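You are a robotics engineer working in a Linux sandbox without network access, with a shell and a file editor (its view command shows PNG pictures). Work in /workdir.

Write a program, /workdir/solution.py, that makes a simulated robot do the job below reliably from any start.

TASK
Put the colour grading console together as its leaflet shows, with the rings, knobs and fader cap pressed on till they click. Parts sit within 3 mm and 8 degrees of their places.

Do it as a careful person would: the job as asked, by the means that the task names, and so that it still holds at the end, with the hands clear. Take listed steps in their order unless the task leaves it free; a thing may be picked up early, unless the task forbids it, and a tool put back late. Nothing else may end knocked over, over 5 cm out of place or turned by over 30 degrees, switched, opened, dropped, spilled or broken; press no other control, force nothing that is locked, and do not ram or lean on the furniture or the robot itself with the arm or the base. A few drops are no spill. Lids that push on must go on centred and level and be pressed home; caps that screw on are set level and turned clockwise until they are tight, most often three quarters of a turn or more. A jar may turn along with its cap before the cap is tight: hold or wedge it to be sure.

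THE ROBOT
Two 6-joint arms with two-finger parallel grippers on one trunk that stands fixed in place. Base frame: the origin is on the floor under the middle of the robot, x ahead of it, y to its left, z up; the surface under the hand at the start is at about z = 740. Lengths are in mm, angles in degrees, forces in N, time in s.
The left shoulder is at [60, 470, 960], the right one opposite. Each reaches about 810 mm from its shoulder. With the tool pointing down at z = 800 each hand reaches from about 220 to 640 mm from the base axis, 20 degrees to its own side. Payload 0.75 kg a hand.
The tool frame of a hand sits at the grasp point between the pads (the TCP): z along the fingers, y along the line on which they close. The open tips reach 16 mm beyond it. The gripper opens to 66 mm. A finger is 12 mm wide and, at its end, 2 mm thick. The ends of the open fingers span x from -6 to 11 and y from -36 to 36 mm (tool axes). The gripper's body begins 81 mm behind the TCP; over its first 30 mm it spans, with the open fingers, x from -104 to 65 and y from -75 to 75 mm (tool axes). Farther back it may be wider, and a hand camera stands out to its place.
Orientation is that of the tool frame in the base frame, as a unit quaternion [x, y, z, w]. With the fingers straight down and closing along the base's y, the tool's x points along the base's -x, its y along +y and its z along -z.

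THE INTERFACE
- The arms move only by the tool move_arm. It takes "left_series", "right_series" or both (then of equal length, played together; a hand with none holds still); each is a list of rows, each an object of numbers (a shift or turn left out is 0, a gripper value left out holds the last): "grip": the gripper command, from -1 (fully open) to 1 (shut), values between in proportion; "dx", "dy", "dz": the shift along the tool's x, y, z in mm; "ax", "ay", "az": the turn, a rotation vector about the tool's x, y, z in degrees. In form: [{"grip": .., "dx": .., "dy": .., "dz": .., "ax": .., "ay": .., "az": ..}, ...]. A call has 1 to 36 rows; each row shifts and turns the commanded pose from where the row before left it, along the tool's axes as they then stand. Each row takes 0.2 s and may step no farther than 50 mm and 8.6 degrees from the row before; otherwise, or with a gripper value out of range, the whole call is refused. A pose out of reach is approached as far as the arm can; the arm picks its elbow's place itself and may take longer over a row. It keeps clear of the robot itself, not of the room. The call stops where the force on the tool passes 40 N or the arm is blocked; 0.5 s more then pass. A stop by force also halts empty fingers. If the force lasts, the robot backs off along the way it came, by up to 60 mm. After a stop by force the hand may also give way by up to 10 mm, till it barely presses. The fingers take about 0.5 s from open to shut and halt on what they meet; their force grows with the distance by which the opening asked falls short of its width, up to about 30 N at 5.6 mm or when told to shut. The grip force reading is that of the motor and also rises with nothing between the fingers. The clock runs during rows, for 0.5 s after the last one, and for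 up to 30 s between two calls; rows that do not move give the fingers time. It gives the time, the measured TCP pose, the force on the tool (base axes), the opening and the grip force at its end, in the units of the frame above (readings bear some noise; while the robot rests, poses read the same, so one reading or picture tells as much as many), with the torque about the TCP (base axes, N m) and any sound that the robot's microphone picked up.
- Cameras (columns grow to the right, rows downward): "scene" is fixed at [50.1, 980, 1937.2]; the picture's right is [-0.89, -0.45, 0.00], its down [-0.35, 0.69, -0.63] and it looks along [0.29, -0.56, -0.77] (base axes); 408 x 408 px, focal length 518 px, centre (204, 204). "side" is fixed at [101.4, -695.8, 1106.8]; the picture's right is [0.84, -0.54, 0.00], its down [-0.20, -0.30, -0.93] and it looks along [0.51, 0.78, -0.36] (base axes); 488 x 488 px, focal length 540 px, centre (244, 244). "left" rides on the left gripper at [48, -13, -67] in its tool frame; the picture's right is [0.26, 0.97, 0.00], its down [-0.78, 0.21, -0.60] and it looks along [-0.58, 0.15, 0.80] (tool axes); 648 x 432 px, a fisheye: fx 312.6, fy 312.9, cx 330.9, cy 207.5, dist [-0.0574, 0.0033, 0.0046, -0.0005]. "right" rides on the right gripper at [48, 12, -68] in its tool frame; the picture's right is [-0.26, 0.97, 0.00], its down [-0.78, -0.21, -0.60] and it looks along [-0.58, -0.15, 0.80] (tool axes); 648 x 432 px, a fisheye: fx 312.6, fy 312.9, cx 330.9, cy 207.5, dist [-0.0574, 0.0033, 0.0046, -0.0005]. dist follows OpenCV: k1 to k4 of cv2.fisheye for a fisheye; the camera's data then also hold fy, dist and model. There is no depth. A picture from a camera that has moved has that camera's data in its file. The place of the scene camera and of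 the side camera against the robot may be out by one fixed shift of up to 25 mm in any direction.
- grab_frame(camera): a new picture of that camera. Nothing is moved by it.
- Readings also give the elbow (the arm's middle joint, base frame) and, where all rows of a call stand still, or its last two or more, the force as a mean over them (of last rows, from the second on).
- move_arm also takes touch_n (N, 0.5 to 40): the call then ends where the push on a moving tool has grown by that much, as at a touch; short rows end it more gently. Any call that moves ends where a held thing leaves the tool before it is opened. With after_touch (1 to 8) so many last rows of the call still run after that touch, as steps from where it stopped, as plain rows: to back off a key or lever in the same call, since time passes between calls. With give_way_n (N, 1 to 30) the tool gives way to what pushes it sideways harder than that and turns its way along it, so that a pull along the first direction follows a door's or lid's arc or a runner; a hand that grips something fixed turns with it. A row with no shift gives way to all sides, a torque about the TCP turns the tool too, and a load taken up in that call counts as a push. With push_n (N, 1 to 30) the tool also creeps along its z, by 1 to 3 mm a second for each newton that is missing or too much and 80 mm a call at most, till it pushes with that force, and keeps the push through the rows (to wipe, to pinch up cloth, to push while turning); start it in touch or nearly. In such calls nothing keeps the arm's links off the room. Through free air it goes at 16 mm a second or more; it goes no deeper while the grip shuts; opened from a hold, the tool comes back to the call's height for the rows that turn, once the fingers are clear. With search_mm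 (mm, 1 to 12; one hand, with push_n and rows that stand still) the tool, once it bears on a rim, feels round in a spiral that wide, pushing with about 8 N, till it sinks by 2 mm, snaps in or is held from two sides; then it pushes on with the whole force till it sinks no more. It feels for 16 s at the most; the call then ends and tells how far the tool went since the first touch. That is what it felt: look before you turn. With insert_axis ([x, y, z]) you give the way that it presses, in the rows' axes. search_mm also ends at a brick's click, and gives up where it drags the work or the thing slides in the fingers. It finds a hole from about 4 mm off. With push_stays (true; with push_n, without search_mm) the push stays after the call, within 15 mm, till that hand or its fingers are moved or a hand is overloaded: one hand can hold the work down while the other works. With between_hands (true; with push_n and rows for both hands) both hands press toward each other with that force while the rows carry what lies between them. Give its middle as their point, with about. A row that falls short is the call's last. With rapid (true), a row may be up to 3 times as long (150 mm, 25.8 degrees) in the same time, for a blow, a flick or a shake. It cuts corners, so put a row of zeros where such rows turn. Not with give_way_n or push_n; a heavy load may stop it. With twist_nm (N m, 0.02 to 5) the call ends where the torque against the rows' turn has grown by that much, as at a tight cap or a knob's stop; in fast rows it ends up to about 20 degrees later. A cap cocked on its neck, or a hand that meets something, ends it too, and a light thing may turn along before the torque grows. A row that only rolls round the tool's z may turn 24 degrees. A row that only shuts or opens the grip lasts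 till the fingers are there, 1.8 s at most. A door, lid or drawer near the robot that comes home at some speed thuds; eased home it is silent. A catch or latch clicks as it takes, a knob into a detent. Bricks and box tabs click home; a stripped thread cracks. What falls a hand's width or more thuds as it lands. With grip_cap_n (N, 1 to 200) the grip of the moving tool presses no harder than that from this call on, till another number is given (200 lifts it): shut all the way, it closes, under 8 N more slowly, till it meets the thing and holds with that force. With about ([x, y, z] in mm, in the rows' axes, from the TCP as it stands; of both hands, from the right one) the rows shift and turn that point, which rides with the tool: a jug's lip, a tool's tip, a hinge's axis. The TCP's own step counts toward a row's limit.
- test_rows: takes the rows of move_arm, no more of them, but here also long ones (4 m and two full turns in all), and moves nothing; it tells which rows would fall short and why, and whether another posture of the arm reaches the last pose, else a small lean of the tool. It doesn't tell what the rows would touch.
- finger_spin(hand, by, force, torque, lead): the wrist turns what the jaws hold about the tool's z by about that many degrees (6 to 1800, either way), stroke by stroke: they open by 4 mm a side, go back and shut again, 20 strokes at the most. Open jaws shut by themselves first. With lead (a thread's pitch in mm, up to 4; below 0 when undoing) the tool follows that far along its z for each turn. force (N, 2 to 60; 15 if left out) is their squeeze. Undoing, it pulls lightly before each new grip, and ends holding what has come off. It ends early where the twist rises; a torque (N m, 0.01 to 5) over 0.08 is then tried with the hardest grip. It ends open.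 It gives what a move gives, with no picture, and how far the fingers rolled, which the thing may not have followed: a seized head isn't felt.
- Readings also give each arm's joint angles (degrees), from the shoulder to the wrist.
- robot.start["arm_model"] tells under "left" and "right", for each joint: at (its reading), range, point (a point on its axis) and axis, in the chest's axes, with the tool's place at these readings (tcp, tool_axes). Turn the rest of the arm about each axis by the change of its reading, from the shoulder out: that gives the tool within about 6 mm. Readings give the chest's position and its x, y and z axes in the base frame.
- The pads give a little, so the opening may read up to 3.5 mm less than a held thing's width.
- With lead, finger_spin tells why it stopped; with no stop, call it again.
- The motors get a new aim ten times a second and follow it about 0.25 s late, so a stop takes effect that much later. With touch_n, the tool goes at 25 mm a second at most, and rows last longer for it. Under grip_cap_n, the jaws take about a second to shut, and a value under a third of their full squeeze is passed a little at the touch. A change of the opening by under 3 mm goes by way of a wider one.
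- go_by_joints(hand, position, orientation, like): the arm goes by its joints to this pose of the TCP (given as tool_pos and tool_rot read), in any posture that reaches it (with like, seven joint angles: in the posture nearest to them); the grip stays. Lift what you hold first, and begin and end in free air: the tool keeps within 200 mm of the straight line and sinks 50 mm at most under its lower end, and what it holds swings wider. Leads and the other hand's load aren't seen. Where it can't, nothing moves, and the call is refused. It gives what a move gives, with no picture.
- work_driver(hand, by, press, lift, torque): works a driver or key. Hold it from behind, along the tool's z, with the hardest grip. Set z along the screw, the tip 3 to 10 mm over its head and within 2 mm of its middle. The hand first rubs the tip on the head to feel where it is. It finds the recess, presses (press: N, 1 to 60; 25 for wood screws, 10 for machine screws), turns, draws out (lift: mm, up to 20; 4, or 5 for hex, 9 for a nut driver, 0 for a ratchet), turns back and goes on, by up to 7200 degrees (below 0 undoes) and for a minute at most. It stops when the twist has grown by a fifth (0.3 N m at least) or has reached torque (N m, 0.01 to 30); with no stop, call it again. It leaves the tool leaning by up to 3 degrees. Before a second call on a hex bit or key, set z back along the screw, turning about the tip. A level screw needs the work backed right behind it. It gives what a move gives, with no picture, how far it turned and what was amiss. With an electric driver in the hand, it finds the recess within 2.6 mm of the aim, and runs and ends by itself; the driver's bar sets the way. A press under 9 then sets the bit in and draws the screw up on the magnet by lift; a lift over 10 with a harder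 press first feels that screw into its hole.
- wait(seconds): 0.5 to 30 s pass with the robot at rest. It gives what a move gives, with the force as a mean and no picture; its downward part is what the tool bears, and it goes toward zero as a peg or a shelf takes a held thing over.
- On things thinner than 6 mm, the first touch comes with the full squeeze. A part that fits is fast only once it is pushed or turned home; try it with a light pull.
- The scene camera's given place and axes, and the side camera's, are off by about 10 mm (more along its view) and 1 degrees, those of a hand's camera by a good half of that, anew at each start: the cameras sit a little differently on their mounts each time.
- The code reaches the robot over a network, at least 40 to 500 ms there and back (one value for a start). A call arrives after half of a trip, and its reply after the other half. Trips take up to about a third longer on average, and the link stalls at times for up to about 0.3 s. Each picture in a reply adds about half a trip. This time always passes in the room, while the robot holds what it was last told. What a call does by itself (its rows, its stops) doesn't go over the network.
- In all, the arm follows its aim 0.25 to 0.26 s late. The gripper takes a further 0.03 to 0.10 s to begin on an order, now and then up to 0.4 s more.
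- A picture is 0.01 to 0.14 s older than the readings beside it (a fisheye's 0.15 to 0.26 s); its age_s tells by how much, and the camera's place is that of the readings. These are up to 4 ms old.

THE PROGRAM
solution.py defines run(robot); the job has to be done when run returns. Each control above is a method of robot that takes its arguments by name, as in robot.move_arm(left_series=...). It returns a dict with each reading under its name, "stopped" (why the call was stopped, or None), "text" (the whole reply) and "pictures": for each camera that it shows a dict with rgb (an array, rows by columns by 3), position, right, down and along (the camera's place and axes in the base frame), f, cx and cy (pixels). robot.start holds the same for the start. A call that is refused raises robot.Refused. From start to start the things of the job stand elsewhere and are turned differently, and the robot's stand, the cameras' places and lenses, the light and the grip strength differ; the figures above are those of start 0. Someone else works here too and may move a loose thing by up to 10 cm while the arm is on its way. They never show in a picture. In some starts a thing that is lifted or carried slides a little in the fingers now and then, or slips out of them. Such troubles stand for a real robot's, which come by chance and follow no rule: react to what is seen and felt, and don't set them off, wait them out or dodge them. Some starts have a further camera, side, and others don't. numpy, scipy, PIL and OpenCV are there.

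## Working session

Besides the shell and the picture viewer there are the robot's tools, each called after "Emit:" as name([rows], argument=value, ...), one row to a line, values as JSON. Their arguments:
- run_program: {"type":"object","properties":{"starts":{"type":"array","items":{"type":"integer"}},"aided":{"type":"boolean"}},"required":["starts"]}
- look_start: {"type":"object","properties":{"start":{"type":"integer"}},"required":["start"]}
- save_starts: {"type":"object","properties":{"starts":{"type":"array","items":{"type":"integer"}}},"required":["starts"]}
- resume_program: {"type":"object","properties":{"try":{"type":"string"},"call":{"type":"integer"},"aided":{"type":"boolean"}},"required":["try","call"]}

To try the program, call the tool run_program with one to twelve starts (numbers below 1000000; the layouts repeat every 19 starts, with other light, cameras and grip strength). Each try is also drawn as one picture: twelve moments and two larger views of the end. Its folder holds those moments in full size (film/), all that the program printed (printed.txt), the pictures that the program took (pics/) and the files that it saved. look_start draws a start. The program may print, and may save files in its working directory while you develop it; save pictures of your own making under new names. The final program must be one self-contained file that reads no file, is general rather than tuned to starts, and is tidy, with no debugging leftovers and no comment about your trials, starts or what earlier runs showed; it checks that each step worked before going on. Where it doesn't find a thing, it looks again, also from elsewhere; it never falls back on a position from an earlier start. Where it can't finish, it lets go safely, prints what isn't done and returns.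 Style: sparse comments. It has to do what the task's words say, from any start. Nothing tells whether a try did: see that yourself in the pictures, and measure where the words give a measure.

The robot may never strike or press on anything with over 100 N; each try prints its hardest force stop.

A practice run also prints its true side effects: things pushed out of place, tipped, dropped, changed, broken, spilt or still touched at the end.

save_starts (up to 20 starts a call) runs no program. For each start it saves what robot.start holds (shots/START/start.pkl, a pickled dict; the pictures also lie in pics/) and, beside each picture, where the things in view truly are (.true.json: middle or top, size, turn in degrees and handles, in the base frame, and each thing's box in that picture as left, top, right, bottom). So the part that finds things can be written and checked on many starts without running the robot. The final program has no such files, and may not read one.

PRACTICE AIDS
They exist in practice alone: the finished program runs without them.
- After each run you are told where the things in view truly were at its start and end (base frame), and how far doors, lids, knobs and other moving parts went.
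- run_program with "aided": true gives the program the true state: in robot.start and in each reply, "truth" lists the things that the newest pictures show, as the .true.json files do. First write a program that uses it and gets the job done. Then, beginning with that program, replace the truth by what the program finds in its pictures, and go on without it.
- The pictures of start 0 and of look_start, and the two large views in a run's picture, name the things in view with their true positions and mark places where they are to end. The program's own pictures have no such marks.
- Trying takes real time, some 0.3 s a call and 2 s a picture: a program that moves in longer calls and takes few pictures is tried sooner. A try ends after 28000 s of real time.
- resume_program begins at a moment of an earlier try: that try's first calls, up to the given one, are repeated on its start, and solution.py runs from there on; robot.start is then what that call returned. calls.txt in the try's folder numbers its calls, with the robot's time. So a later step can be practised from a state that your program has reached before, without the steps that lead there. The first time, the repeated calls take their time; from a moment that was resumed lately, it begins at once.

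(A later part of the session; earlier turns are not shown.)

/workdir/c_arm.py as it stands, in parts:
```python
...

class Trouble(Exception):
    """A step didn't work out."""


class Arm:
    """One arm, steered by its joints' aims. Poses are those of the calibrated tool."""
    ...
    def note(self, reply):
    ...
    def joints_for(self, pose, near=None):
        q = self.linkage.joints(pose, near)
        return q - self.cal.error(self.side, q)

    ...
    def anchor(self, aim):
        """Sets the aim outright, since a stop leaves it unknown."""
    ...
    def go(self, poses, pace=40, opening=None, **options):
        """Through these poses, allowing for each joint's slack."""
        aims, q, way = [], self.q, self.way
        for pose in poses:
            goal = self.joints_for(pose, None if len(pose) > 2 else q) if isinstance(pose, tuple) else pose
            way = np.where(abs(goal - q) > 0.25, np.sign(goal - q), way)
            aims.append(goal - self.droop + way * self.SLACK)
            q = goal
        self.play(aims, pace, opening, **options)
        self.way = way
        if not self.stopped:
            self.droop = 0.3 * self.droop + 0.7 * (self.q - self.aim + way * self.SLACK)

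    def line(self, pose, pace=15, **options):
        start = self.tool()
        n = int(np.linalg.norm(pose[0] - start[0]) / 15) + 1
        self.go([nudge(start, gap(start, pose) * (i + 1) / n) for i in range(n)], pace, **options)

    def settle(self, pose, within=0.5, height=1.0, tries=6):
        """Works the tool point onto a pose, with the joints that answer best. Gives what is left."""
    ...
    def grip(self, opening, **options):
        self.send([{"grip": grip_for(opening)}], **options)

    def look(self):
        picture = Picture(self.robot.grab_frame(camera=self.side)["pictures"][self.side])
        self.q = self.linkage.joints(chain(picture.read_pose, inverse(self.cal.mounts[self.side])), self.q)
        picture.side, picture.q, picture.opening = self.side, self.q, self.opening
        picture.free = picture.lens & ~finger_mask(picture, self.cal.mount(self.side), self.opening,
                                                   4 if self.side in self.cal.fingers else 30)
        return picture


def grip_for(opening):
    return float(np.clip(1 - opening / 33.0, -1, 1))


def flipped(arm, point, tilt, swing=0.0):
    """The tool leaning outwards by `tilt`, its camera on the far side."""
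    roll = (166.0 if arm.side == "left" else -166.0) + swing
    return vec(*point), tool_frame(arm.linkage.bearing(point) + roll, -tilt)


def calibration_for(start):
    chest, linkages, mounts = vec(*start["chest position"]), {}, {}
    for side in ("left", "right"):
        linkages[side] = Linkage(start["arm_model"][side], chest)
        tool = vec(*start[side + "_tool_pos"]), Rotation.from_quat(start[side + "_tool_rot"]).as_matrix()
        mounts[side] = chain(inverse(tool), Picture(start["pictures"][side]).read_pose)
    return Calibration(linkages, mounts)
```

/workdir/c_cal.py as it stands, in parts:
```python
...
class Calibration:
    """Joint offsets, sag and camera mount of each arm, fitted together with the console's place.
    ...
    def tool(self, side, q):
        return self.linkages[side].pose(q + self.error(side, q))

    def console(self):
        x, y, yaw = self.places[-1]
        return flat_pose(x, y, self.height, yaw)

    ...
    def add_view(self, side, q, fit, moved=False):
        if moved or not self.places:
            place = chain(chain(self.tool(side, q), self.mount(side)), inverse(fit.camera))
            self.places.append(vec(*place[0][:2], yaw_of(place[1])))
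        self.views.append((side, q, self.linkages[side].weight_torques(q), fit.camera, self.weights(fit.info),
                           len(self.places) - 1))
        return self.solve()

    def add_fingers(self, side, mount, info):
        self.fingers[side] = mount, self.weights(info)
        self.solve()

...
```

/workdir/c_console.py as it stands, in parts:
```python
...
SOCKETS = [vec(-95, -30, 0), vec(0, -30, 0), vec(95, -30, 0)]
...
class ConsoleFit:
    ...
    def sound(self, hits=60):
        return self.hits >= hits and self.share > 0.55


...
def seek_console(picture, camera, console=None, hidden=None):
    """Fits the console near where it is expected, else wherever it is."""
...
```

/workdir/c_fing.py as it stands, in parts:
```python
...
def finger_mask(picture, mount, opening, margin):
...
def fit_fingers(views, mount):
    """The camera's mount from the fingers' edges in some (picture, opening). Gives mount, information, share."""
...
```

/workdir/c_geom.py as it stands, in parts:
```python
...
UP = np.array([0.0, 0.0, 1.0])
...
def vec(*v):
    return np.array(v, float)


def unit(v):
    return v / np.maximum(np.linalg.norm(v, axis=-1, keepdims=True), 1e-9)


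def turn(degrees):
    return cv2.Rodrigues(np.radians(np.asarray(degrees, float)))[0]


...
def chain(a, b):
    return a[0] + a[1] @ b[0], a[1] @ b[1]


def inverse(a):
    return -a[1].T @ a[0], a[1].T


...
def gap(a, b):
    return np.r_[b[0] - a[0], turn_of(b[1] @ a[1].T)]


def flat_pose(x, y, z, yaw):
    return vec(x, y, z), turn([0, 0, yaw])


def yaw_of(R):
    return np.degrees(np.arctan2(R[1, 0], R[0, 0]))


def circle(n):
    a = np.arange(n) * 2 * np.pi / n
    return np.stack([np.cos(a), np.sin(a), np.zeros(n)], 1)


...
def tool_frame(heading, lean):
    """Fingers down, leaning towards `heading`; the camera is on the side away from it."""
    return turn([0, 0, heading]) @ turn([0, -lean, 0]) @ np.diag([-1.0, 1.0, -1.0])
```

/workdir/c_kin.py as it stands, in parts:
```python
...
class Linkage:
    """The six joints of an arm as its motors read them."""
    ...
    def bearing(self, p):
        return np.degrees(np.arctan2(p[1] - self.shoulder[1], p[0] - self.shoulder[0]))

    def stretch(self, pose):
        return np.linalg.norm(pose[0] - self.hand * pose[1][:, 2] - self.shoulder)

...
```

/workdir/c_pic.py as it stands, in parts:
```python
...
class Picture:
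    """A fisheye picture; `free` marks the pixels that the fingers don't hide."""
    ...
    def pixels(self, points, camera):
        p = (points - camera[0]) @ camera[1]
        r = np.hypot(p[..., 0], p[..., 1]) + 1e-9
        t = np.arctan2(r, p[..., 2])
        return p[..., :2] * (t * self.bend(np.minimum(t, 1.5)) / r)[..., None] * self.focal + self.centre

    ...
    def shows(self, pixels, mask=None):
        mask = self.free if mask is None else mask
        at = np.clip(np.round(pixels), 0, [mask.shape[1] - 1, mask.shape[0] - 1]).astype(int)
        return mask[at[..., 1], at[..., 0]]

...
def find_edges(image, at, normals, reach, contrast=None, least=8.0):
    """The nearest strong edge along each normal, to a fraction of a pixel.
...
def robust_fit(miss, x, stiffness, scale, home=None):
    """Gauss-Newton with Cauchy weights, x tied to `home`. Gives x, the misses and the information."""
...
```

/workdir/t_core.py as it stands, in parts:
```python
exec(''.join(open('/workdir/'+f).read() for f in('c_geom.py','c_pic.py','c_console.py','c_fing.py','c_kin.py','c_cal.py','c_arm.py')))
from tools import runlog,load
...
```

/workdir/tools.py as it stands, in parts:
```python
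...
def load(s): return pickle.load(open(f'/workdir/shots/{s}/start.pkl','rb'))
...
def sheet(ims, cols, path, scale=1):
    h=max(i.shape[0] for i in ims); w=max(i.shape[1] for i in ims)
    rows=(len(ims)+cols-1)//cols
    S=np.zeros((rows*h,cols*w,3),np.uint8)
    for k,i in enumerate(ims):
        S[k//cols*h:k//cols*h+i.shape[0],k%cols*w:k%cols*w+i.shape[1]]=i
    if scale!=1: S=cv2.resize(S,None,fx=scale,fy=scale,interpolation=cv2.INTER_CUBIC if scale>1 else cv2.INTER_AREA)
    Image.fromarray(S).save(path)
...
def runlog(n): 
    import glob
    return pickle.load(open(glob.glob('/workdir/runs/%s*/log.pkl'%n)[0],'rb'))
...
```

```bash
cd /workdir; python - <<'EOF'
s=open('c_arm.py').read()
a=s.index("    def look(self):");b=s.index("def grip_for")
s=s[:a]+'''    def look(self):
        self.note(self.robot.wait(seconds=0.5))
        picture = Picture(self.robot.grab_frame(camera=self.side)["pictures"][self.side])
        picture.side, picture.q, picture.opening = self.side, self.q, self.opening
        return self.mask(picture)

    def mask(self, picture):
        picture.free = picture.lens & ~finger_mask(picture, self.cal.mount(self.side), picture.opening, 4)
        return picture

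    def camera(self, picture):
        return chain(self.cal.tool(self.side, picture.q), self.cal.mount(self.side))

    def pose(self, point, tilt, swing=0.0):
        """The tool leaning outwards by `tilt` with its camera on the far side, then swung about the vertical."""
        roll = (166.0 - swing) * (1 if self.side == "left" else -1)
        return vec(*point), tool_frame(self.linkage.bearing(point) + roll, -tilt)

    def pulled_in(self, pose, stretch=585.0):
        point, R = pose
        while self.linkage.stretch((point, R)) > stretch:
            point = point + 5 * unit((self.linkage.shoulder - point) * [1, 1, 0])
        return point, R

    def travel(self, pose, **options):
        """By the joints, rising first and sinking last."""
        now, height = self.tool(), max(pose[0][2], CRUISE)
        poses = [self.pulled_in((vec(*now[0][:2], CRUISE), now[1]), REACH)] if now[0][2] < CRUISE - 10 else []
        above = self.pulled_in((vec(*pose[0][:2], height), pose[1]), REACH)
        poses.append(self.joints_for(above))
        self.go(poses + ([pose] if height > pose[0][2] else []), **options)

    def park(self):
        side = 1 if self.side == "left" else -1
        self.travel(self.pose(self.linkage.shoulder + vec(330, 20 * side, 0), 10))


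'''+s[b:]
a=s.index("def flipped");b=s.index("def calibration_for")
s=s[:a]+s[b:]
s=s.replace("self.joints_for(pose, None if len(pose) > 2 else q) if","self.joints_for(pose, q) if")
s=s.replace("class Trouble","REACH = 598.0     # from shoulder to wrist\nCRUISE = 865.0\n\n\nclass Trouble")
open('c_arm.py','w').write(s)
EOF
cat > c_cell.py <<'EOF'
# ---------------------------------------------------------------- both arms and the console

class Cell:
    def __init__(self, robot):
        self.robot, self.cal = robot, calibration_for(robot.start)
        self.arms = {side: Arm(robot, side, self.cal) for side in ("left", "right")}

    def on_console(self, point):
        return chain(self.cal.console(), (point, np.eye(3)))[0]

    def sight_console(self, arm, picture, hidden=None):
        """Adds a view of the console to the calibration."""
        camera = arm.camera(picture)
        fit = seek_console(picture, camera, self.cal.console() if self.cal.places else None, hidden)
        place = chain(camera, inverse(fit.camera))
        if fit.sound() and place[1][2, 2] > 0.985 and abs(place[0][2] - self.cal.height) < 40:
            miss = self.cal.add_view(arm.side, picture.q, fit)
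            return miss, fit

    def calibrate(self, arm):
        side = 1 if arm.side == "left" else -1
        pictures = []
        for x, y, z, tilt, swing in ((0, 60, 940, -10, 150), (20, 0, 900, 0, 80), (0, 0, 930, 25, 0)):
            middle = self.cal.console()[0] if self.cal.places else vec(500, -60, 0)
            arm.travel(arm.pulled_in(arm.pose((middle[0] + x, middle[1] + y * side, z), tilt, swing)), opening=66)
            pictures.append(arm.look())
        mount, info, share = fit_fingers([(p, p.opening) for p in pictures], self.cal.mounts[arm.side])
        print(arm.side, "fingers", gap(self.cal.mounts[arm.side], mount), share)
        self.cal.add_fingers(arm.side, mount, info)
        for picture in pictures[::-1]:
            r = self.sight_console(arm, arm.mask(picture))
            print(r and (r[0], r[1].hits, r[1].share))
        for x, y, z, tilt, swing in ((60, -20, 870, 0, 30), (-30, 0, 865, 35, 0), (20, -50, 865, 15, -5)):
            arm.travel(arm.pulled_in(arm.pose(self.on_console(vec(-side * x, y, z - self.cal.height)), tilt, swing)))
            r = self.sight_console(arm, arm.look())
            print(r and (r[0], r[1].hits, r[1].share))
        print(self.cal.values[arm.side], self.cal.places, self.cal.height)


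EOF
cat > dev.py <<'EOF'
# ---- development helpers
import sys,pickle,time
from PIL import Image
sys.stdout=open('out.txt','w',buffering=1)
np.set_printoptions(suppress=True,linewidth=170,precision=2,legacy='1.25')
LOG=[];TRUTH={};TAG=['']
_look=Arm.look
def look(self):
    p=_look(self)
    LOG.append(dict(side=p.side,q=p.q,opening=p.opening,tag=TAG[0],rgb=p.rgb.astype(np.uint8),intr=(p.focal,p.centre,p.dist),camera=self.camera(p),mount=self.cal.mount(p.side),console=self.cal.console() if self.cal.places else None,truth=self.reply.get('truth'),time=self.reply['time']))
    return p
Arm.look=look
def show(arm,tag='',pose=None):
    r=arm.reply;t=arm.tool()
    print(tag,'t%.1f'%r['time'],arm.side[0],t[0],'' if pose is None else gap(pose,t),'lag',arm.q-arm.aim,'F',arm.force,'op',arm.opening,r[arm.side+'_finger_force'],r['stopped'] or '',[l for l in r['text'].split('\n') if not l.startswith(('left','right','chest','time'))] or '')
def save(cell):
    pickle.dump(dict(log=LOG,cal=cell.cal.__dict__|dict(linkages=None),model=cell.robot.start.get('arm_model'),truth=cell.robot.start.get('truth')),open('log.pkl','wb'))
def things(cell,name):
    T=cell.robot.start['truth'];c=[t for t in T if 'console' in t['name']][0];d=cell.cal.console()[0]-vec(*c['centre'][:2],772)
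    return sorted([(vec(*t['centre'])+d,t['yaw']) for t in T if t['name'].startswith(name)],key=lambda t:t[0][0])
def begin(robot):
    cell=Cell(robot)
    for arm in cell.arms.values(): arm.anchor(arm.q)
    cell.arms['left'].go([cell.arms['left'].joints_for(cell.arms['left'].pose((390,490,980),0,150))])
    for side in('right','left'):
        cell.calibrate(cell.arms[side]);cell.arms[side].park()
    return cell
EOF
cat > mk.sh <<'EOF'
#!/bin/bash
cd /workdir; cat $(cat parts.txt) dev.py $1 > solution.py; python -m py_compile solution.py
EOF
chmod +x mk.sh; echo c_geom.py c_pic.py c_console.py c_fing.py c_kin.py c_cal.py c_arm.py c_cell.py > parts.txt
cat > e3.py <<'EOF'
def run(robot):
    cell=begin(robot);L,R=cell.arms['left'],cell.arms['right']
    try:
        ball=things(cell,'trackball')[0][0]
        for name,arm in(('red trim',L),('yellow',L),('trackball',L),('grey track',R),('black track',R),('white track',R)):
            p=things(cell,name)[0][0];TAG[0]=name
            for z,t,sw in((70,25,0),(45,0,60) if arm.linkage.stretch(arm.pose(p+45*UP,0))<595 else (45,30,0)):
                pose=arm.pulled_in(arm.pose(p+z*UP,t,sw));arm.travel(pose);show(arm,name,pose);arm.look()
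            if name=='trackball':
                pose=L.pose(ball+40*UP,15);L.travel(pose);show(L,'hover',pose);L.settle(pose,1,3);show(L,'settled',pose)
                pose=L.pose(ball+2*UP,15);L.line(pose);show(L,'down',pose);L.settle(pose);show(L,'settled',pose);L.look()
                L.grip(0);show(L,'grip',pose);L.look()
                s=cell.on_console(SOCKETS[0]);pose=L.pose(s+45*UP,15);L.travel(pose);show(L,'hover',pose);L.settle(pose);show(L,'settled',pose);TAG[0]='ball held';L.look()
                for z in(30,22,16,12,8,4,0,-4,-8):
                    pose=L.pose(s+z*UP,15);d=L.droop.copy();L.line(pose);L.droop=d;show(L,'z%d'%z,pose)
                L.look();L.line(L.pose(s+(L.tool()[0][2]-s[2]+2)*UP,15));L.grip(60);show(L,'open');TAG[0]='ball set';L.look()
                L.travel(L.pose(s+60*UP,25));L.look();L.travel(L.pose(s+vec(-30,40,50),-25,166));L.look();L.park()
        R.park()
    finally: save(cell)
EOF
./mk.sh e3.py
```

```text
(no output)
```

Emit:
run_program(starts=[0], aided=true)

```text
start 0: the program ran to its end; ended at 175 s after 122 calls; force stops 0; side effects: none; picture: runs/005_start0/film.png
truly, at the start (base frame, mm): grading console case middle [488.0, -100.0, 763.0], turned -84.0 degrees; trackball middle [504.0, 117.0, 765.0], turned -93.0 degrees; trackball middle [574.0, 113.0, 765.0], turned -93.0 degrees; trackball middle [644.0, 109.0, 765.0], turned -93.0 degrees; black trackball ring middle [636.0, -288.0, 749.0], turned 94.0 degrees; grey trackball ring middle [399.0, -315.0, 749.0], turned 110.0 degrees; white trackball ring middle [539.0, -309.0, 749.0], turned 102.0 degrees; red trim knob middle [434.0, 145.0, 749.0], turned 115.0 degrees; green trim knob middle [571.0, 234.0, 749.0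], turned 87.0 degrees; blue trim knob middle [523.0, 242.0, 749.0], turned 87.0 degrees; yellow fader cap middle [658.0, 182.0, 749.0], turned 6.0 degrees; brass thumb nut middle [440.0, -475.0, 747.0], turned 90.0 degrees; brass thumb nut middle [500.0, -475.0, 747.0], turned 90.0 degrees; red film gate middle [575.0, -468.0, 760.0], turned -5.0 degrees; white guide roller middle [433.0, -540.0, 752.0], turned -90.0 degrees; white guide roller middle [491.0, -540.0, 752.0], turned -90.0 degrees
truly, at the end (base frame, mm): grading console case middle [488.0, -100.0, 763.0], turned -84.0 degrees; trackball middle [448.0, -9.0, 783.0], turned -108.0 degrees; trackball middle [574.0, 113.0, 765.0], turned -93.0 degrees; trackball middle [643.0, 109.0, 765.0], turned -93.0 degrees; black trackball ring middle [636.0, -288.0, 749.0], turned 94.0 degrees; grey trackball ring middle [399.0, -315.0, 749.0], turned 110.0 degrees; white trackball ring middle [539.0, -309.0, 749.0], turned 102.0 degrees; red trim knob middle [434.0, 145.0, 749.0], turned 115.0 degrees; green trim knob middle [571.0, 234.0, 749.0], turned 87.0 degrees; blue trim knob middle [523.0, 242.0, 749.0], turned 87.0 degrees; yellow fader cap middle [658.0, 182.0, 749.0], turned 6.0 degrees; white guide roller middle [433.0, -540.0, 752.0], turned -90.0 degrees; brass thumb nut middle [440.0, -475.0, 747.0], turned 90.0 degrees; white guide roller middle [491.0, -540.0, 752.0], turned -90.0 degrees; brass thumb nut middle [500.0, -475.0, 747.0], turned 90.0 degrees; steel sprocket middle [556.0, -540.0, 752.0], turned -65.0 degrees
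```

```bash
cd /workdir; cat runs/005_start0/out.txt; cat >> tools.py <<'EOF'
def logsheet(run,idx,cols=3,scale=.7,crop=None,gamma=.7,path='tmp/a.png'):
    L=runlog(run)['log'];ims=[]
    for i in idx:
        im=(255*(L[i]['rgb']/255)**gamma).astype(np.uint8)
        if crop: im=im[crop[0]:crop[1],crop[2]:crop[3]].copy()
        cv2.putText(im,'%d %s'%(i,L[i]['tag']),(5,14),0,.45,(255,0,255),1);ims.append(im)
    sheet(ims,cols,path,scale)
EOF
python -c "
from tools import *
L=runlog('005')['log'];print(len(L));logsheet('005',[12,13,14,15,18,19,20,21,22,23,24,26],4,.85,(0,330,120,540))"
```

```text
right fingers [ 6.67  0.03 -7.25 -0.3   0.09 -0.26] 0.7587719298245613
(0.017955691099558656, 278, 0.7554347826086957)
(0.2764525372846542, 286, 0.8242074927953891)
(1.7891931430813932, 236, 0.7892976588628763)
(1.251797242708394, 187, 0.7791666666666667)
(0.28684341673957464, 249, 0.7661538461538462)
(0.23851461035235869, 201, 0.767175572519084)
[ 0.    0.01 -0.22 -1.25 -0.83 -1.37  0.   -0.01  0.01 -0.19  6.56 -0.46 -7.37 -0.45  0.17 -0.33] [array([ 494.9 , -104.33,  -84.62])] 772.8670336890268
left fingers [-5.56  8.63 -2.28 -0.39 -0.3   0.3 ] 0.8421052631578947
(0.028390137070366136, 225, 0.8302583025830258)
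(0.5882257592988606, 155, 0.8908045977011494)
(1.1179905453978969, 236, 0.7637540453074434)
(1.6545115767298213, 100, 0.9090909090909091)
(0.11065204368613575, 258, 0.8657718120805369)
(0.5736402103364185, 137, 0.845679012345679)
[-0.42 -0.23  0.05  0.41  0.09 -2.91  0.    0.01 -0.04  0.17 -5.62  8.39 -2.27 -0.41 -0.38  0.29] [array([489.87, -98.24, -83.85])] 772.4510832389069
red trim t64.7 l [434.75 151.38 819.91] [-1.12  4.62  0.46  0.36  0.15 -0.04] lag [-0.04 -0.21 -0.   -0.39  0.74  0.15] F [ 1.6 -2.5  5. ] op 65.8 0.1  
red trim t69.5 l [436.58 148.09 792.3 ] [ 0.71  1.33 -2.15 -0.12 -0.08  0.17] lag [-0.12  0.03  0.11  0.3   0.14  0.19] F [ 2.6 -1.5  3.8] op 65.8 0.0  
yellow t74.9 l [658.67 184.32 814.88] [-1.19  0.56 -4.58 -0.12  0.59  0.08] lag [0.07 0.38 0.05 0.07 0.4  0.11] F [ 2.7 -1.4  3.9] op 65.8 0.1  
yellow t78.3 l [660.42 183.87 792.16] [ 0.56  0.11 -2.29  0.19 -0.07 -0.16] lag [ 0.11  0.64 -0.26 -0.19  0.32  0.  ] F [-1.6  0.3  4.6] op 65.8 0.1  
trackball t82.3 l [503.82 117.86 837.8 ] [-2.05 -0.9   2.34 -0.2  -0.15 -0.14] lag [ 0.04  0.02  0.34  0.01  0.1  -0.05] F [ 1.7 -2.4  4.6] op 65.8 0.0  
trackball t87.1 l [507.24 120.23 811.17] [ 1.38  1.47  0.72  0.38 -0.36  0.05] lag [-0.03  0.12  0.15  0.02  0.21  0.15] F [ 2.5 -1.8  3.2] op 65.8 0.1  
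hover t92.1 l [506.78 119.08 806.45] [ 0.91  0.32  0.99 -0.15  0.02  0.2 ] lag [ 0.1   0.09  0.05 -0.27  0.28  0.13] F [ 1.7 -1.9  4.6] op 65.8 0.1  
settled t92.1 l [506.78 119.08 806.45] [ 0.91  0.32  0.99 -0.15  0.02  0.2 ] lag [ 0.1   0.09  0.05 -0.27  0.28  0.13] F [ 1.7 -1.9  4.6] op 65.8 0.1  
down t93.6 l [506.93 119.17 767.07] [ 1.06  0.41 -0.38 -0.2  -0.03  0.31] lag [ 0.    0.17  0.07 -0.16  0.05  0.2 ] F [ 2.9 -2.3  4.6] op 65.8 0.0  
settled t98.9 l [503.62 119.1  765.5 ] [-2.24  0.34 -1.95  0.19  1.41 -0.08] lag [ 0.04  0.63  0.94  0.06 -0.46  0.12] F [-11.8   8.3   2.8] op 65.8 0.2  
grip t101.8 l [503.82 118.69 766.79] [-2.04 -0.07 -0.66  0.23  1.61 -0.1 ] lag [0.03 0.66 0.55 0.12 0.08 0.11] F [-13.9   9.4   2.4] op 36.6 30.0  
hover t105.6 l [447.66  -7.38 814.67] [-2.2  -0.38 -2.78  0.49  0.14 -0.02] lag [ 0.07  0.45 -0.05 -0.52  0.37  0.54] F [ 2.2 -1.4  4.2] op 36.6 29.8  
settled t111.1 l [451.03  -6.65 818.05] [ 1.17  0.36  0.6   1.12 -0.27  0.54] lag [0.05 0.4  0.5  0.04 0.17 0.07] F [-7.2  9.8  4.1] op 36.6 29.6  
z30 t113.6 l [448.91  -7.99 801.29] [-0.95 -0.99 -1.16 -0.07  0.33 -0.21] lag [ 0.01  0.65 -0.37 -0.05  0.54  0.14] F [ 2.4 -3.2  3.7] op 36.6 30.3  
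z22 t114.6 l [449.11  -6.99 793.29] [-0.74  0.01 -1.16  0.2   0.21 -0.54] lag [-0.01  0.6  -0.31  0.34  0.68 -0.15] F [-0.3  0.4  3. ] op 36.6 30.1  
z16 t115.5 l [450.72  -8.66 793.39] [ 0.87 -1.66  4.94 -0.38 -0.27 -0.29] lag [-0.01  0.04 -0.28  0.3   0.44 -0.4 ] F [ 2.7 -3.6  8.9] op 36.6 30.0  
z12 t116.3 l [451.36  -9.28 793.08] [ 1.5  -2.28  8.63 -0.65 -0.43 -0.21] lag [-0.03 -0.32 -0.25  0.34  0.45 -0.35] F [ 2.6 -2.3 12. ] op 36.6 29.9  
z8 t117.2 l [452.35 -10.35 793.28] [ 2.5  -3.35 12.83 -1.06 -0.66 -0.1 ] lag [-0.06 -0.7  -0.25  0.43  0.37 -0.3 ] F [ 2.9 -3.8 12.8] op 36.6 30.2  
z4 t118.2 l [453.58 -11.64 793.19] [ 3.72 -4.64 16.74 -1.55 -0.98  0.01] lag [-0.08 -1.07 -0.18  0.51  0.09 -0.26] F [ 3.7 -3.4 15.5] op 36.6 29.8  
z0 t119.2 l [454.29 -12.73 793.18] [ 4.44 -5.73 20.73 -1.82 -1.22  0.03] lag [-0.06 -1.42 -0.23  0.49  0.11 -0.22] F [-3.   4.8 18.6] op 36.6 29.8  
z-4 t120.3 l [454.79 -13.12 793.19] [ 4.94 -6.12 24.74 -1.97 -1.24  0.27] lag [-0.08 -1.76 -0.32  0.49  0.41  0.04] F [-8.1 10.7 21.1] op 36.6 30.3  
z-8 t121.4 l [455.6  -13.91 793.38] [ 5.74 -6.91 28.93 -2.31 -1.58  0.11] lag [-0.09 -2.26 -0.08  0.52  0.19 -0.16] F [ 0.4  0.4 24.3] op 36.5 29.5  
open t125.4 l [451.02  -6.19 793.37]  lag [-0.05  2.79  0.81 -0.16 -0.34  0.03] F [ 1.9 -1.1 -6.1] op 60.7 0.0  
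grey track t147.4 r [ 399.54 -313.62  815.88] [-1.33 -0.38 -3.57 -0.34  0.44  0.1 ] lag [ 0.16  0.1  -0.2  -0.87  0.32  0.9 ] F [ 3.3 -0.4  4.8] op 66.2 0.1  
grey track t152.4 r [ 400.81 -314.81  793.82] [-0.05 -1.57 -0.63  0.16  0.01  0.07] lag [-0.17 -0.09  0.03  0.12  0.09  0.25] F [2.6 0.9 4.2] op 66.2 0.0  
black track t157.6 r [ 636.65 -288.72  814.22] [-1.21 -2.48 -5.24  0.09  0.41 -0.29] lag [-0.09  0.22  0.39 -0.23 -0.18  0.24] F [3.2 1.  5. ] op 66.2 0.1  
black track t161.0 r [ 636.65 -285.74  794.93] [-1.22  0.5   0.48 -0.21 -0.    0.27] lag [ 0.1  -0.07  0.52 -0.53 -0.08  0.23] F [4.4 0.7 3.3] op 66.2 0.1  
white track t165.0 r [ 540.82 -305.65  819.66] [-0.05  1.59  0.21  0.25  0.14  0.06] lag [-0.1   0.06  0.27 -0.02  0.13 -0.01] F [4.6 0.1 4.3] op 66.2 0.0  
white track t169.8 r [ 542.25 -308.23  793.26] [ 1.38 -0.99 -1.19 -0.43 -0.2  -0.07] lag [-0.09  0.3   0.06 -0.1   0.01  0.43] F [3.1 1.1 4.1] op 66.2 0.1  
31
```

View /workdir/tmp/a.png

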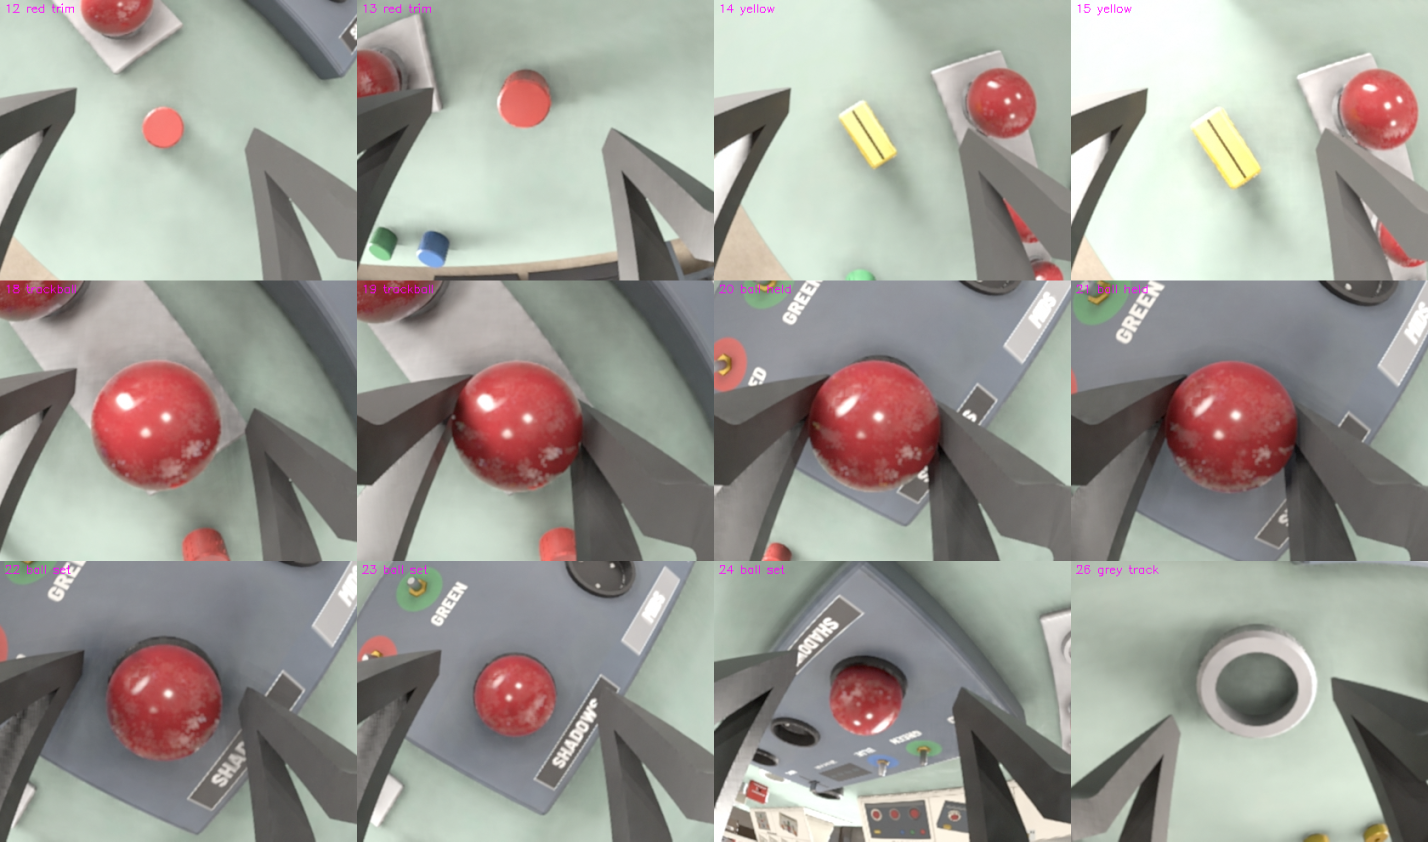

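```bash
cd /workdir; python - <<'EOF'
import pickle,numpy as np
np.set_printoptions(suppress=True,linewidth=170,precision=2,formatter={'float':'{:5.2f}'.format})
R=pickle.load(open('runs/004_start0/log.pkl','rb'));J=[0,1,3,4,5,6];q0=R[0][2]
for r in R:
    if r[0] in('wait','s3','s5','s4','j','loop'): print(r[0][:2],'%3.0f'%r[1],'%4.1f'%(r[2]-q0).sum(),(r[3]-q0)[J])
EOF
```

```text
j  12  0.0 [ 0.19  0.30  0.91 -0.34  0.37  0.12]
wa  13  0.0 [ 0.17  0.32  1.02 -0.18 -0.25  0.15]
wa  15  0.0 [ 0.16  0.38  0.89 -0.19 -0.17  0.16]
wa  17  0.0 [ 0.17  0.39  0.87 -0.19 -0.27  0.16]
wa  19  0.0 [ 0.16  0.46  0.74 -0.20 -0.21  0.17]
wa  20  0.0 [ 0.15  0.50  0.68 -0.20 -0.19  0.15]
wa  22  0.0 [ 0.13  0.51  0.68 -0.19 -0.19  0.14]
wa  24  0.0 [ 0.09  0.57  0.60 -0.04 -0.17  0.02]
wa  25  0.0 [ 0.08  0.59  0.58 -0.04 -0.17  0.02]
s3  60  0.5 [ 0.00  0.63  0.64  0.01 -0.25 -0.10]
s3  61  1.0 [-0.01  0.72  0.60  0.02  0.18 -0.18]
s3  62  1.5 [-0.01  0.67  1.34 -0.06  0.07 -0.16]
s3  63  2.0 [-0.01  0.64  1.79 -0.03  0.12 -0.14]
s3  64  2.5 [-0.03  0.79  1.87  0.00  0.24 -0.18]
s3  64  2.0 [-0.03  0.77  2.02 -0.11 -0.00 -0.16]
s3  65  1.5 [ 0.04  0.90  1.58 -0.05  0.40 -0.05]
s3  66  1.0 [ 0.04  0.84  1.15  0.03  0.31 -0.05]
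s3  67  0.5 [ 0.01  0.96  0.43 -0.02  0.57 -0.04]
s3  68 -0.0 [-0.04  0.92  0.49  0.17  0.22 -0.28]
s3  69 -0.5 [-0.01  0.91 -0.03 -0.14  0.27 -0.21]
s3  70 -1.0 [-0.03  0.97 -0.67 -0.09  0.13 -0.02]
s3  71 -1.5 [-0.05  0.96 -1.10  0.03  0.00 -0.14]
s3  72 -2.0 [-0.00  1.06 -2.00 -0.07  0.67 -0.05]
s3  72 -2.5 [-0.05  1.05 -2.17  0.10  0.40 -0.25]
s3  73 -2.0 [-0.03  0.98 -1.81 -0.01 -0.24 -0.18]
s3  74 -1.5 [-0.00  1.02 -1.68  0.10 -0.09 -0.04]
s3  75 -1.0 [-0.03  1.09 -1.58  0.11  0.23 -0.09]
s3  76 -0.5 [-0.01  0.94 -0.30  0.10 -0.32 -0.16]
s3  77 -0.0 [-0.04  1.06 -0.36 -0.02 -0.00 -0.21]
s4  78  0.5 [-0.06  1.08 -0.23  0.23  0.41 -0.15]
s4  78  1.0 [ 0.00  1.07 -0.22  0.68  0.37  0.13]
s4  79  1.5 [-0.04  1.01 -0.05  1.52  0.24 -0.12]
s4  80  2.0 [ 0.01  0.99 -0.01  1.43  0.16  0.38]
s4  81  2.5 [-0.03  1.11 -0.16  2.24  0.30  0.19]
s4  82  2.0 [-0.04  1.12  0.03  2.15 -0.12  0.15]
s4  83  1.5 [-0.03  1.07  0.16  1.52  0.19  0.02]
s4  84  1.0 [-0.05  1.12  0.08  1.28  0.22 -0.05]
s4  84  0.5 [-0.02  1.11  0.08  0.34  0.16  0.10]
s4  85  0.0 [-0.05  1.16  0.00  0.21  0.20  0.14]
s4  86 -0.5 [-0.05  1.10  0.16 -0.35  0.03 -0.21]
s4  87 -1.0 [-0.01  1.07  0.23 -0.76 -0.12 -0.11]
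s4  88 -1.5 [ 0.01  1.17  0.03 -1.59  0.11  0.12]
s4  89 -2.0 [-0.00  1.12  0.15 -1.69 -0.08  0.06]
s4  90 -2.5 [-0.05  1.16  0.11 -2.46 -0.06  0.11]
s4  90 -2.0 [-0.00  1.13  0.26 -2.49  0.05  0.23]
s4  91 -1.5 [ 0.02  1.16  0.16 -1.82  0.10  0.06]
s4  92 -1.0 [ 0.01  1.09  0.45 -1.11 -0.34 -0.23]
s4  93 -0.5 [ 0.01  1.14  0.25 -1.11  0.21  0.42]
s4  94  0.0 [ 0.01  1.16  0.27 -0.29  0.17  0.14]
s5  95  0.5 [ 0.07  1.14  0.26 -0.34  0.40  0.31]
s5  96  1.0 [ 0.01  1.18  0.19 -0.06  0.69  0.16]
s5  97  1.5 [ 0.01  1.17  0.22 -0.06  1.60  0.06]
s5  97  2.0 [ 0.03  1.18  0.17  0.06  1.99  0.07]
s5  98  2.5 [ 0.03  1.19  0.16 -0.22  2.21  0.22]
s5  99  2.0 [ 0.03  1.16  0.22 -0.08  2.18  0.14]
s5 100  1.5 [ 0.01  1.20  0.05  0.06  2.09 -0.02]
s5 101  1.0 [-0.04  1.19  0.09  0.24  1.73 -0.27]
s5 102  0.5 [-0.04  1.12  0.13 -0.02  0.82 -0.04]
s5 102  0.0 [-0.03  1.17  0.02 -0.27  0.44 -0.12]
s5 103 -0.5 [-0.02  1.24 -0.02 -0.30 -0.22  0.19]
s5 104 -1.0 [-0.04  1.19  0.15 -0.10 -0.89 -0.07]
s5 105 -1.5 [-0.05  1.16  0.22  0.06 -1.39 -0.11]
s5 106 -2.0 [-0.08  1.22  0.01  0.22 -1.34 -0.36]
s5 107 -2.5 [-0.02  1.22 -0.02  0.05 -1.93 -0.09]
s5 108 -2.0 [-0.02  1.16  0.14 -0.07 -2.03 -0.04]
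s5 108 -1.5 [-0.05  1.23 -0.01  0.06 -1.60 -0.08]
s5 109 -1.0 [-0.04  1.24 -0.04 -0.13 -0.78  0.07]
s5 110 -0.5 [-0.10  1.27 -0.05  0.14 -0.55 -0.03]
s5 111  0.0 [-0.04  1.29 -0.10 -0.12 -0.17 -0.07]
lo 131  0.0 [ 0.30  0.37  1.05 -0.38 -0.23  0.43]
lo 134  0.0 [ 0.27  0.32  0.89 -0.40 -0.01  0.45]
lo 136  0.0 [ 0.05  0.19  1.34 -0.29 -0.30  0.22]
wa 141  0.0 [-0.01  3.58 -0.39  0.01  0.16  0.01]
wa 143  0.0 [-0.02  3.57 -0.63 -0.14  0.29  0.04]
wa 146  0.0 [-0.07  3.48 -0.68 -0.00  0.32 -0.06]
wa 149  0.0 [-0.03  3.40 -0.74 -0.03  0.34  0.01]
wa 151  0.0 [-0.02  3.27 -0.68 -0.18  0.30  0.09]
wa 162  0.0 [-0.03  2.55  1.14  0.26 -0.19 -0.37]
wa 164  0.0 [-0.04  2.41  1.13  0.24 -0.28 -0.28]
wa 167  0.0 [-0.01  2.28  1.16  0.08 -0.31 -0.16]
wa 169  0.0 [-0.04  2.20  1.09  0.21 -0.27 -0.24]
wa 172  0.0 [-0.05  2.14  1.05  0.20 -0.28 -0.24]
j 179  0.0 [-0.06  1.59  0.54  0.08 -0.29 -0.05]
```

```bash
cd /workdir; python - <<'EOF'
from tools import *
L=runlog('005')['log']
def crop(i,u,v,r): return cv2.resize(L[i]['rgb'][v-r:v+r,u-r:u+r],(340,340),interpolation=cv2.INTER_CUBIC)
ims=[crop(13,317,117,50),crop(13,180,285,50),crop(15,302,172,60),crop(25,340,150,80),crop(26,338,142,85),crop(28,338,170,85),crop(30,338,142,85),crop(24,300,160,70)]
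sheet(ims,4,'tmp/a.png')
EOF
```

```text
(no output)
```

View /workdir/tmp/a.png

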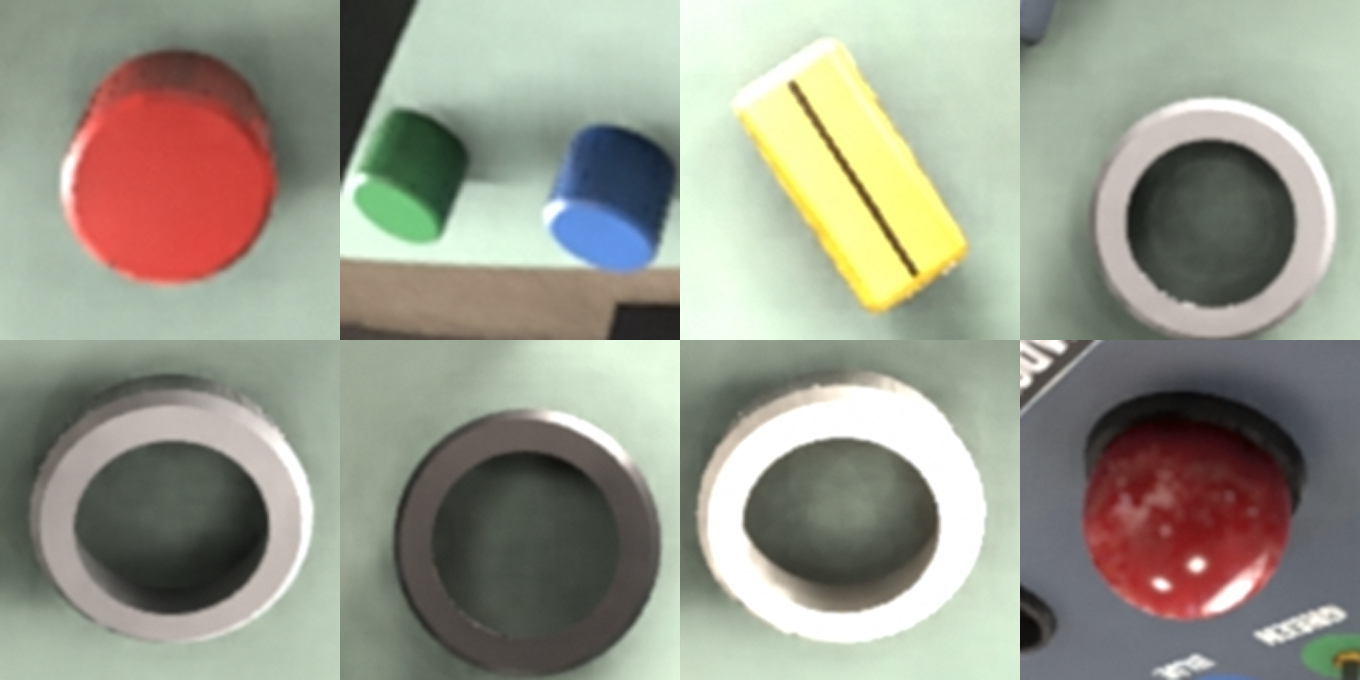

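```bash
cd /workdir; cat > c_part.py <<'EOF'
# ---------------------------------------------------------------- the loose parts
# A part's frame has its origin in the middle of its underside; a ball's is at its centre.

class Shape:
    """A convex body given by its corners, with perhaps a round hole in its top."""

    def __init__(self, corners, hole=0.0):
        self.corners, self.hole = corners, hole
        self.height = corners[:, 2].max()
        self.radius = np.linalg.norm(corners[:, :2], axis=1).max()
        self.middle = UP * (corners[:, 2].min() + self.height) / 2

    def silhouette(self, eye):
        rays, view = self.corners - eye, unit(self.middle - eye)
        across = np.linalg.svd(view[None])[2][1:]
        flat = rays @ across.T / (rays @ view)[:, None]
        return self.corners[cv2.convexHull(flat.astype(np.float32), returnPoints=False)[:, 0]]

    def edges(self, eye, n=72):
        """Points on the outline, their tangents and outward directions."""
        a = self.silhouette(eye)
        along = np.roll(a, -1, 0) - a
        ends = np.cumsum(np.linalg.norm(np.cross(along, unit(self.middle - eye)), axis=1))
        t = np.interp((np.arange(n) + 0.5) / n * ends[-1], np.r_[0, ends], np.arange(len(a) + 1))
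        k = t.astype(int)
        points = a[k] + (t - k)[:, None] * along[k]
        found = [(points, unit(along[k]), unit(points - self.middle))]
        if self.hole:
            found.append((self.height * UP + self.hole * circle(n), np.cross(UP, circle(n)), -circle(n)))
        return [np.vstack(column) for column in zip(*found)]


class Sphere(Shape):
    def __init__(self, radius):
        super().__init__(radius * np.vstack([np.eye(3), -np.eye(3)]))

    def silhouette(self, eye):
        sine = self.radius / np.linalg.norm(eye)
        return self.radius * (sine * unit(eye) + np.sqrt(1 - sine ** 2) * circle(72)[:, :2] @ np.linalg.svd(eye[None])[2][1:])


def round_shape(radius, height, chamfer, hole=0.0):
    return Shape(np.vstack([r * circle(72) + z * UP for r, z in
                            ((radius, 0), (radius, height - chamfer), (radius - chamfer, height))]), hole)


def box_shape(x, y, height, chamfer):
    return Shape(np.array([(sx * (x - a), sy * (y - b), z) for sx in (-1, 1) for sy in (-1, 1) for a, b, z in
                           ((0, chamfer, 0), (chamfer, 0, 0), (0, chamfer, height - chamfer),
                            (chamfer, 0, height - chamfer), (chamfer, chamfer, height))], float))


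def fit_shape(picture, camera, shape, pose, stiffness, reaches, guide=None, hidden=None):
    """Fits a part's pose to its edges. `guide` is an image in which the part is bright, for the wide passes.

    Gives the pose, the share of its visible edges that was found, and the share that is visible.
    """
    x = np.zeros(6)

    def seen_from(v):
        return chain(inverse(chain(pose, (shape.middle + v[:3] - turn(v[3:]) @ shape.middle, turn(v[3:])))), camera)

    for reach in reaches:
        now = seen_from(x)
        points, along, outward = shape.edges(now[0])
        at, normals = picture.normals(points, along, outward, now)
        seen = picture.shows(at)
        if hidden:
            seen &= ~hidden(points, now[0])
        if guide is not None and reach > 2:
            edge, good = find_edges(guide, at, normals, reach, vec(1.0))
        else:
            edge, good = find_edges(picture.rgb, at, normals, reach)
        good &= seen
        if good.sum() < 12:
            return pose, 0.0, seen.mean()
        x, miss, _ = robust_fit(lambda v: ((picture.pixels(points[good], seen_from(v)) - edge[good]) * normals[good]).sum(1),
                                x, stiffness, max(0.4, reach / 5), np.zeros(6))
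    return chain(camera, inverse(seen_from(x))), (abs(miss) < 1.0).sum() / seen.sum(), seen.mean()


EOF
echo c_geom.py c_pic.py c_console.py c_fing.py c_kin.py c_cal.py c_arm.py c_part.py c_cell.py > parts.txt
cat > t_core.py <<'EOF'
exec(''.join(open('/workdir/'+f).read() for f in open('/workdir/parts.txt').read().split()))
from tools import runlog,load,sheet,logsheet
import pickle,time
np.set_printoptions(suppress=True,linewidth=170,precision=2,legacy='1.25')
def pic(e):
    f,c,d=e['intr'];p=Picture(dict(rgb=e['rgb'],f=f[0],fy=f[1],cx=c[0],cy=c[1],dist=d,position=[0,0,0],right=[1,0,0],down=[0,1,0],along=[0,0,1]))
    p.side,p.q,p.opening=e['side'],e['q'],e['opening'];p.free=p.lens&~finger_mask(p,e['mount'],e['opening'],4);return p
def logcal(L):
    C=Calibration({h:Linkage(L['model'][h],vec(0,0,960)) for h in('left','right')},None);k=C.linkages;C.__dict__.update(L['cal']);C.linkages=k;return C
def draw(P,cam,shape,pose,size=260,pad=25):
    c=chain(inverse(pose),cam);u=P.pixels(shape.edges(c[0])[0],c);m=(u.min(0)+u.max(0))/2;r=np.ptp(u,axis=0).max()/2+pad;s=size/2/r
    im=cv2.warpAffine(P.rgb.astype(np.uint8),np.array([[s,0,size/2-s*m[0]],[0,s,size/2-s*m[1]]]),(size,size),flags=cv2.INTER_CUBIC)
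    for a,k in zip((u-m)*s+size/2,P.shows(u)): cv2.circle(im,tuple(a.round().astype(int).tolist()),1,(255,0,255) if k else (0,255,255),-1)
    return im
EOF
cat > t_p.py <<'EOF'
from t_core import *
L=runlog('005');C=logcal(L);T=L['truth'];ims=[]
def sizefit(name,mk,s0,z,idx):
    t=sorted([t for t in T if t['name'].startswith(name)],key=lambda t:t['centre'][0])[0];obs=[]
    s=np.array(s0,float)
    poses={}
    for it in range(3):
      obs=[]
      for i in idx:
        e=L['log'][i];P=pic(e);cam=chain(C.tool(P.side,P.q),C.mount(P.side));sh=mk(*s)
        pose,share,vis=fit_shape(P,cam,sh,poses.get(i,flat_pose(t['centre'][0]+2,t['centre'][1]+2,z+.4,t['yaw'])),vec(.05,.05,30,30,30,.1),(10,7,4,2,2) if it==0 else (2,2));poses[i]=pose
        c=chain(inverse(pose),cam);X,A,O=sh.edges(c[0]);at,n=P.normals(X,A,O,c);ed,g=find_edges(P.rgb,at,n,2);g&=P.shows(at);obs.append((P,c,ed,n,g))
        if it==2: print(name,i,pose[0],round(yaw_of(pose[1]),1),round(share,2),vis);ims.append(draw(P,cam,sh,pose,230))
      def res(v):
        out=[]
        for k,(P,c,ed,n,g) in enumerate(obs):
            c2=(c[0]+np.r_[v[len(s)+2*k:][:2],0],c[1]);sh=mk(*v[:len(s)]);X=sh.edges(c2[0])[0];u=P.pixels(X,c2)
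            m=len(X)//72;r=[]
            for b in range(m):
                cont=u[72*b:72*b+72].astype(np.float32);r+=[cv2.pointPolygonTest(cont,tuple(map(float,a)),True) for a in ed[72*b:72*b+72]]
            out.append(np.array(r)[g])
        return np.r_[np.concatenate(out),(v[:len(s)]-s0)*.5]
      r=least_squares(res,np.r_[s,np.zeros(2*len(obs))],loss='cauchy',f_scale=.4,diff_step=None,x_scale=1,jac=lambda v:np.stack([(res(v+.02*e)-res(v-.02*e))/.04 for e in np.eye(len(v))],1),max_nfev=8);s=r.x[:len(s)]
    print('  size',s)
sizefit('red trim',round_shape,(11,19,1),740,(12,13))
sizefit('yellow',box_shape,(17,8,19,1),740,(14,15))
sizefit('trackball',Sphere,(20,),765,(16,17,18))
for n,i in(('grey t',25),('black t',27),('white t',29)): sizefit(n,round_shape,(28.5,18,2,19.5),740,(i,i+1))
sheet(ims[:4]+ims[5:],6,'tmp/a.png')
EOF
python t_p.py
```

```text
red trim 12 [435.21 145.9  740.4 ] 114.9 0.83 1.0
red trim 13 [435.41 146.61 740.4 ] 113.5 0.76 1.0
  size [11.04 18.74  1.26]
yellow 14 [660.08 184.99 740.4 ] 5.8 0.81 1.0
yellow 15 [659.81 184.84 740.4 ] 5.7 0.76 1.0
  size [15.93  7.41 26.69  1.21]
trackball 16 [505.47 118.74 765.4 ] -93.0 0.46 1.0
trackball 17 [505.44 119.22 765.4 ] -93.0 0.46 1.0
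trackball 18 [505.06 119.22 765.4 ] -93.0 0.51 1.0
  size [19.6]
grey t 25 [ 402.55 -314.4   740.4 ] 109.6 0.73 1.0
grey t 26 [ 402.48 -314.17  740.4 ] 107.3 0.87 1.0
  size [28.54 18.    2.08 19.18]
black t 27 [ 639.81 -284.61  740.4 ] 94.7 0.72 1.0
black t 28 [ 639.75 -284.88  740.4 ] 94.7 0.76 1.0
  size [28.6  17.98  2.39 19.41]
white t 29 [ 542.58 -306.64  740.4 ] 101.6 0.88 1.0
white t 30 [ 542.35 -306.45  740.4 ] 101.3 0.72 1.0
  size [28.65 18.16  2.12 19.09]
```

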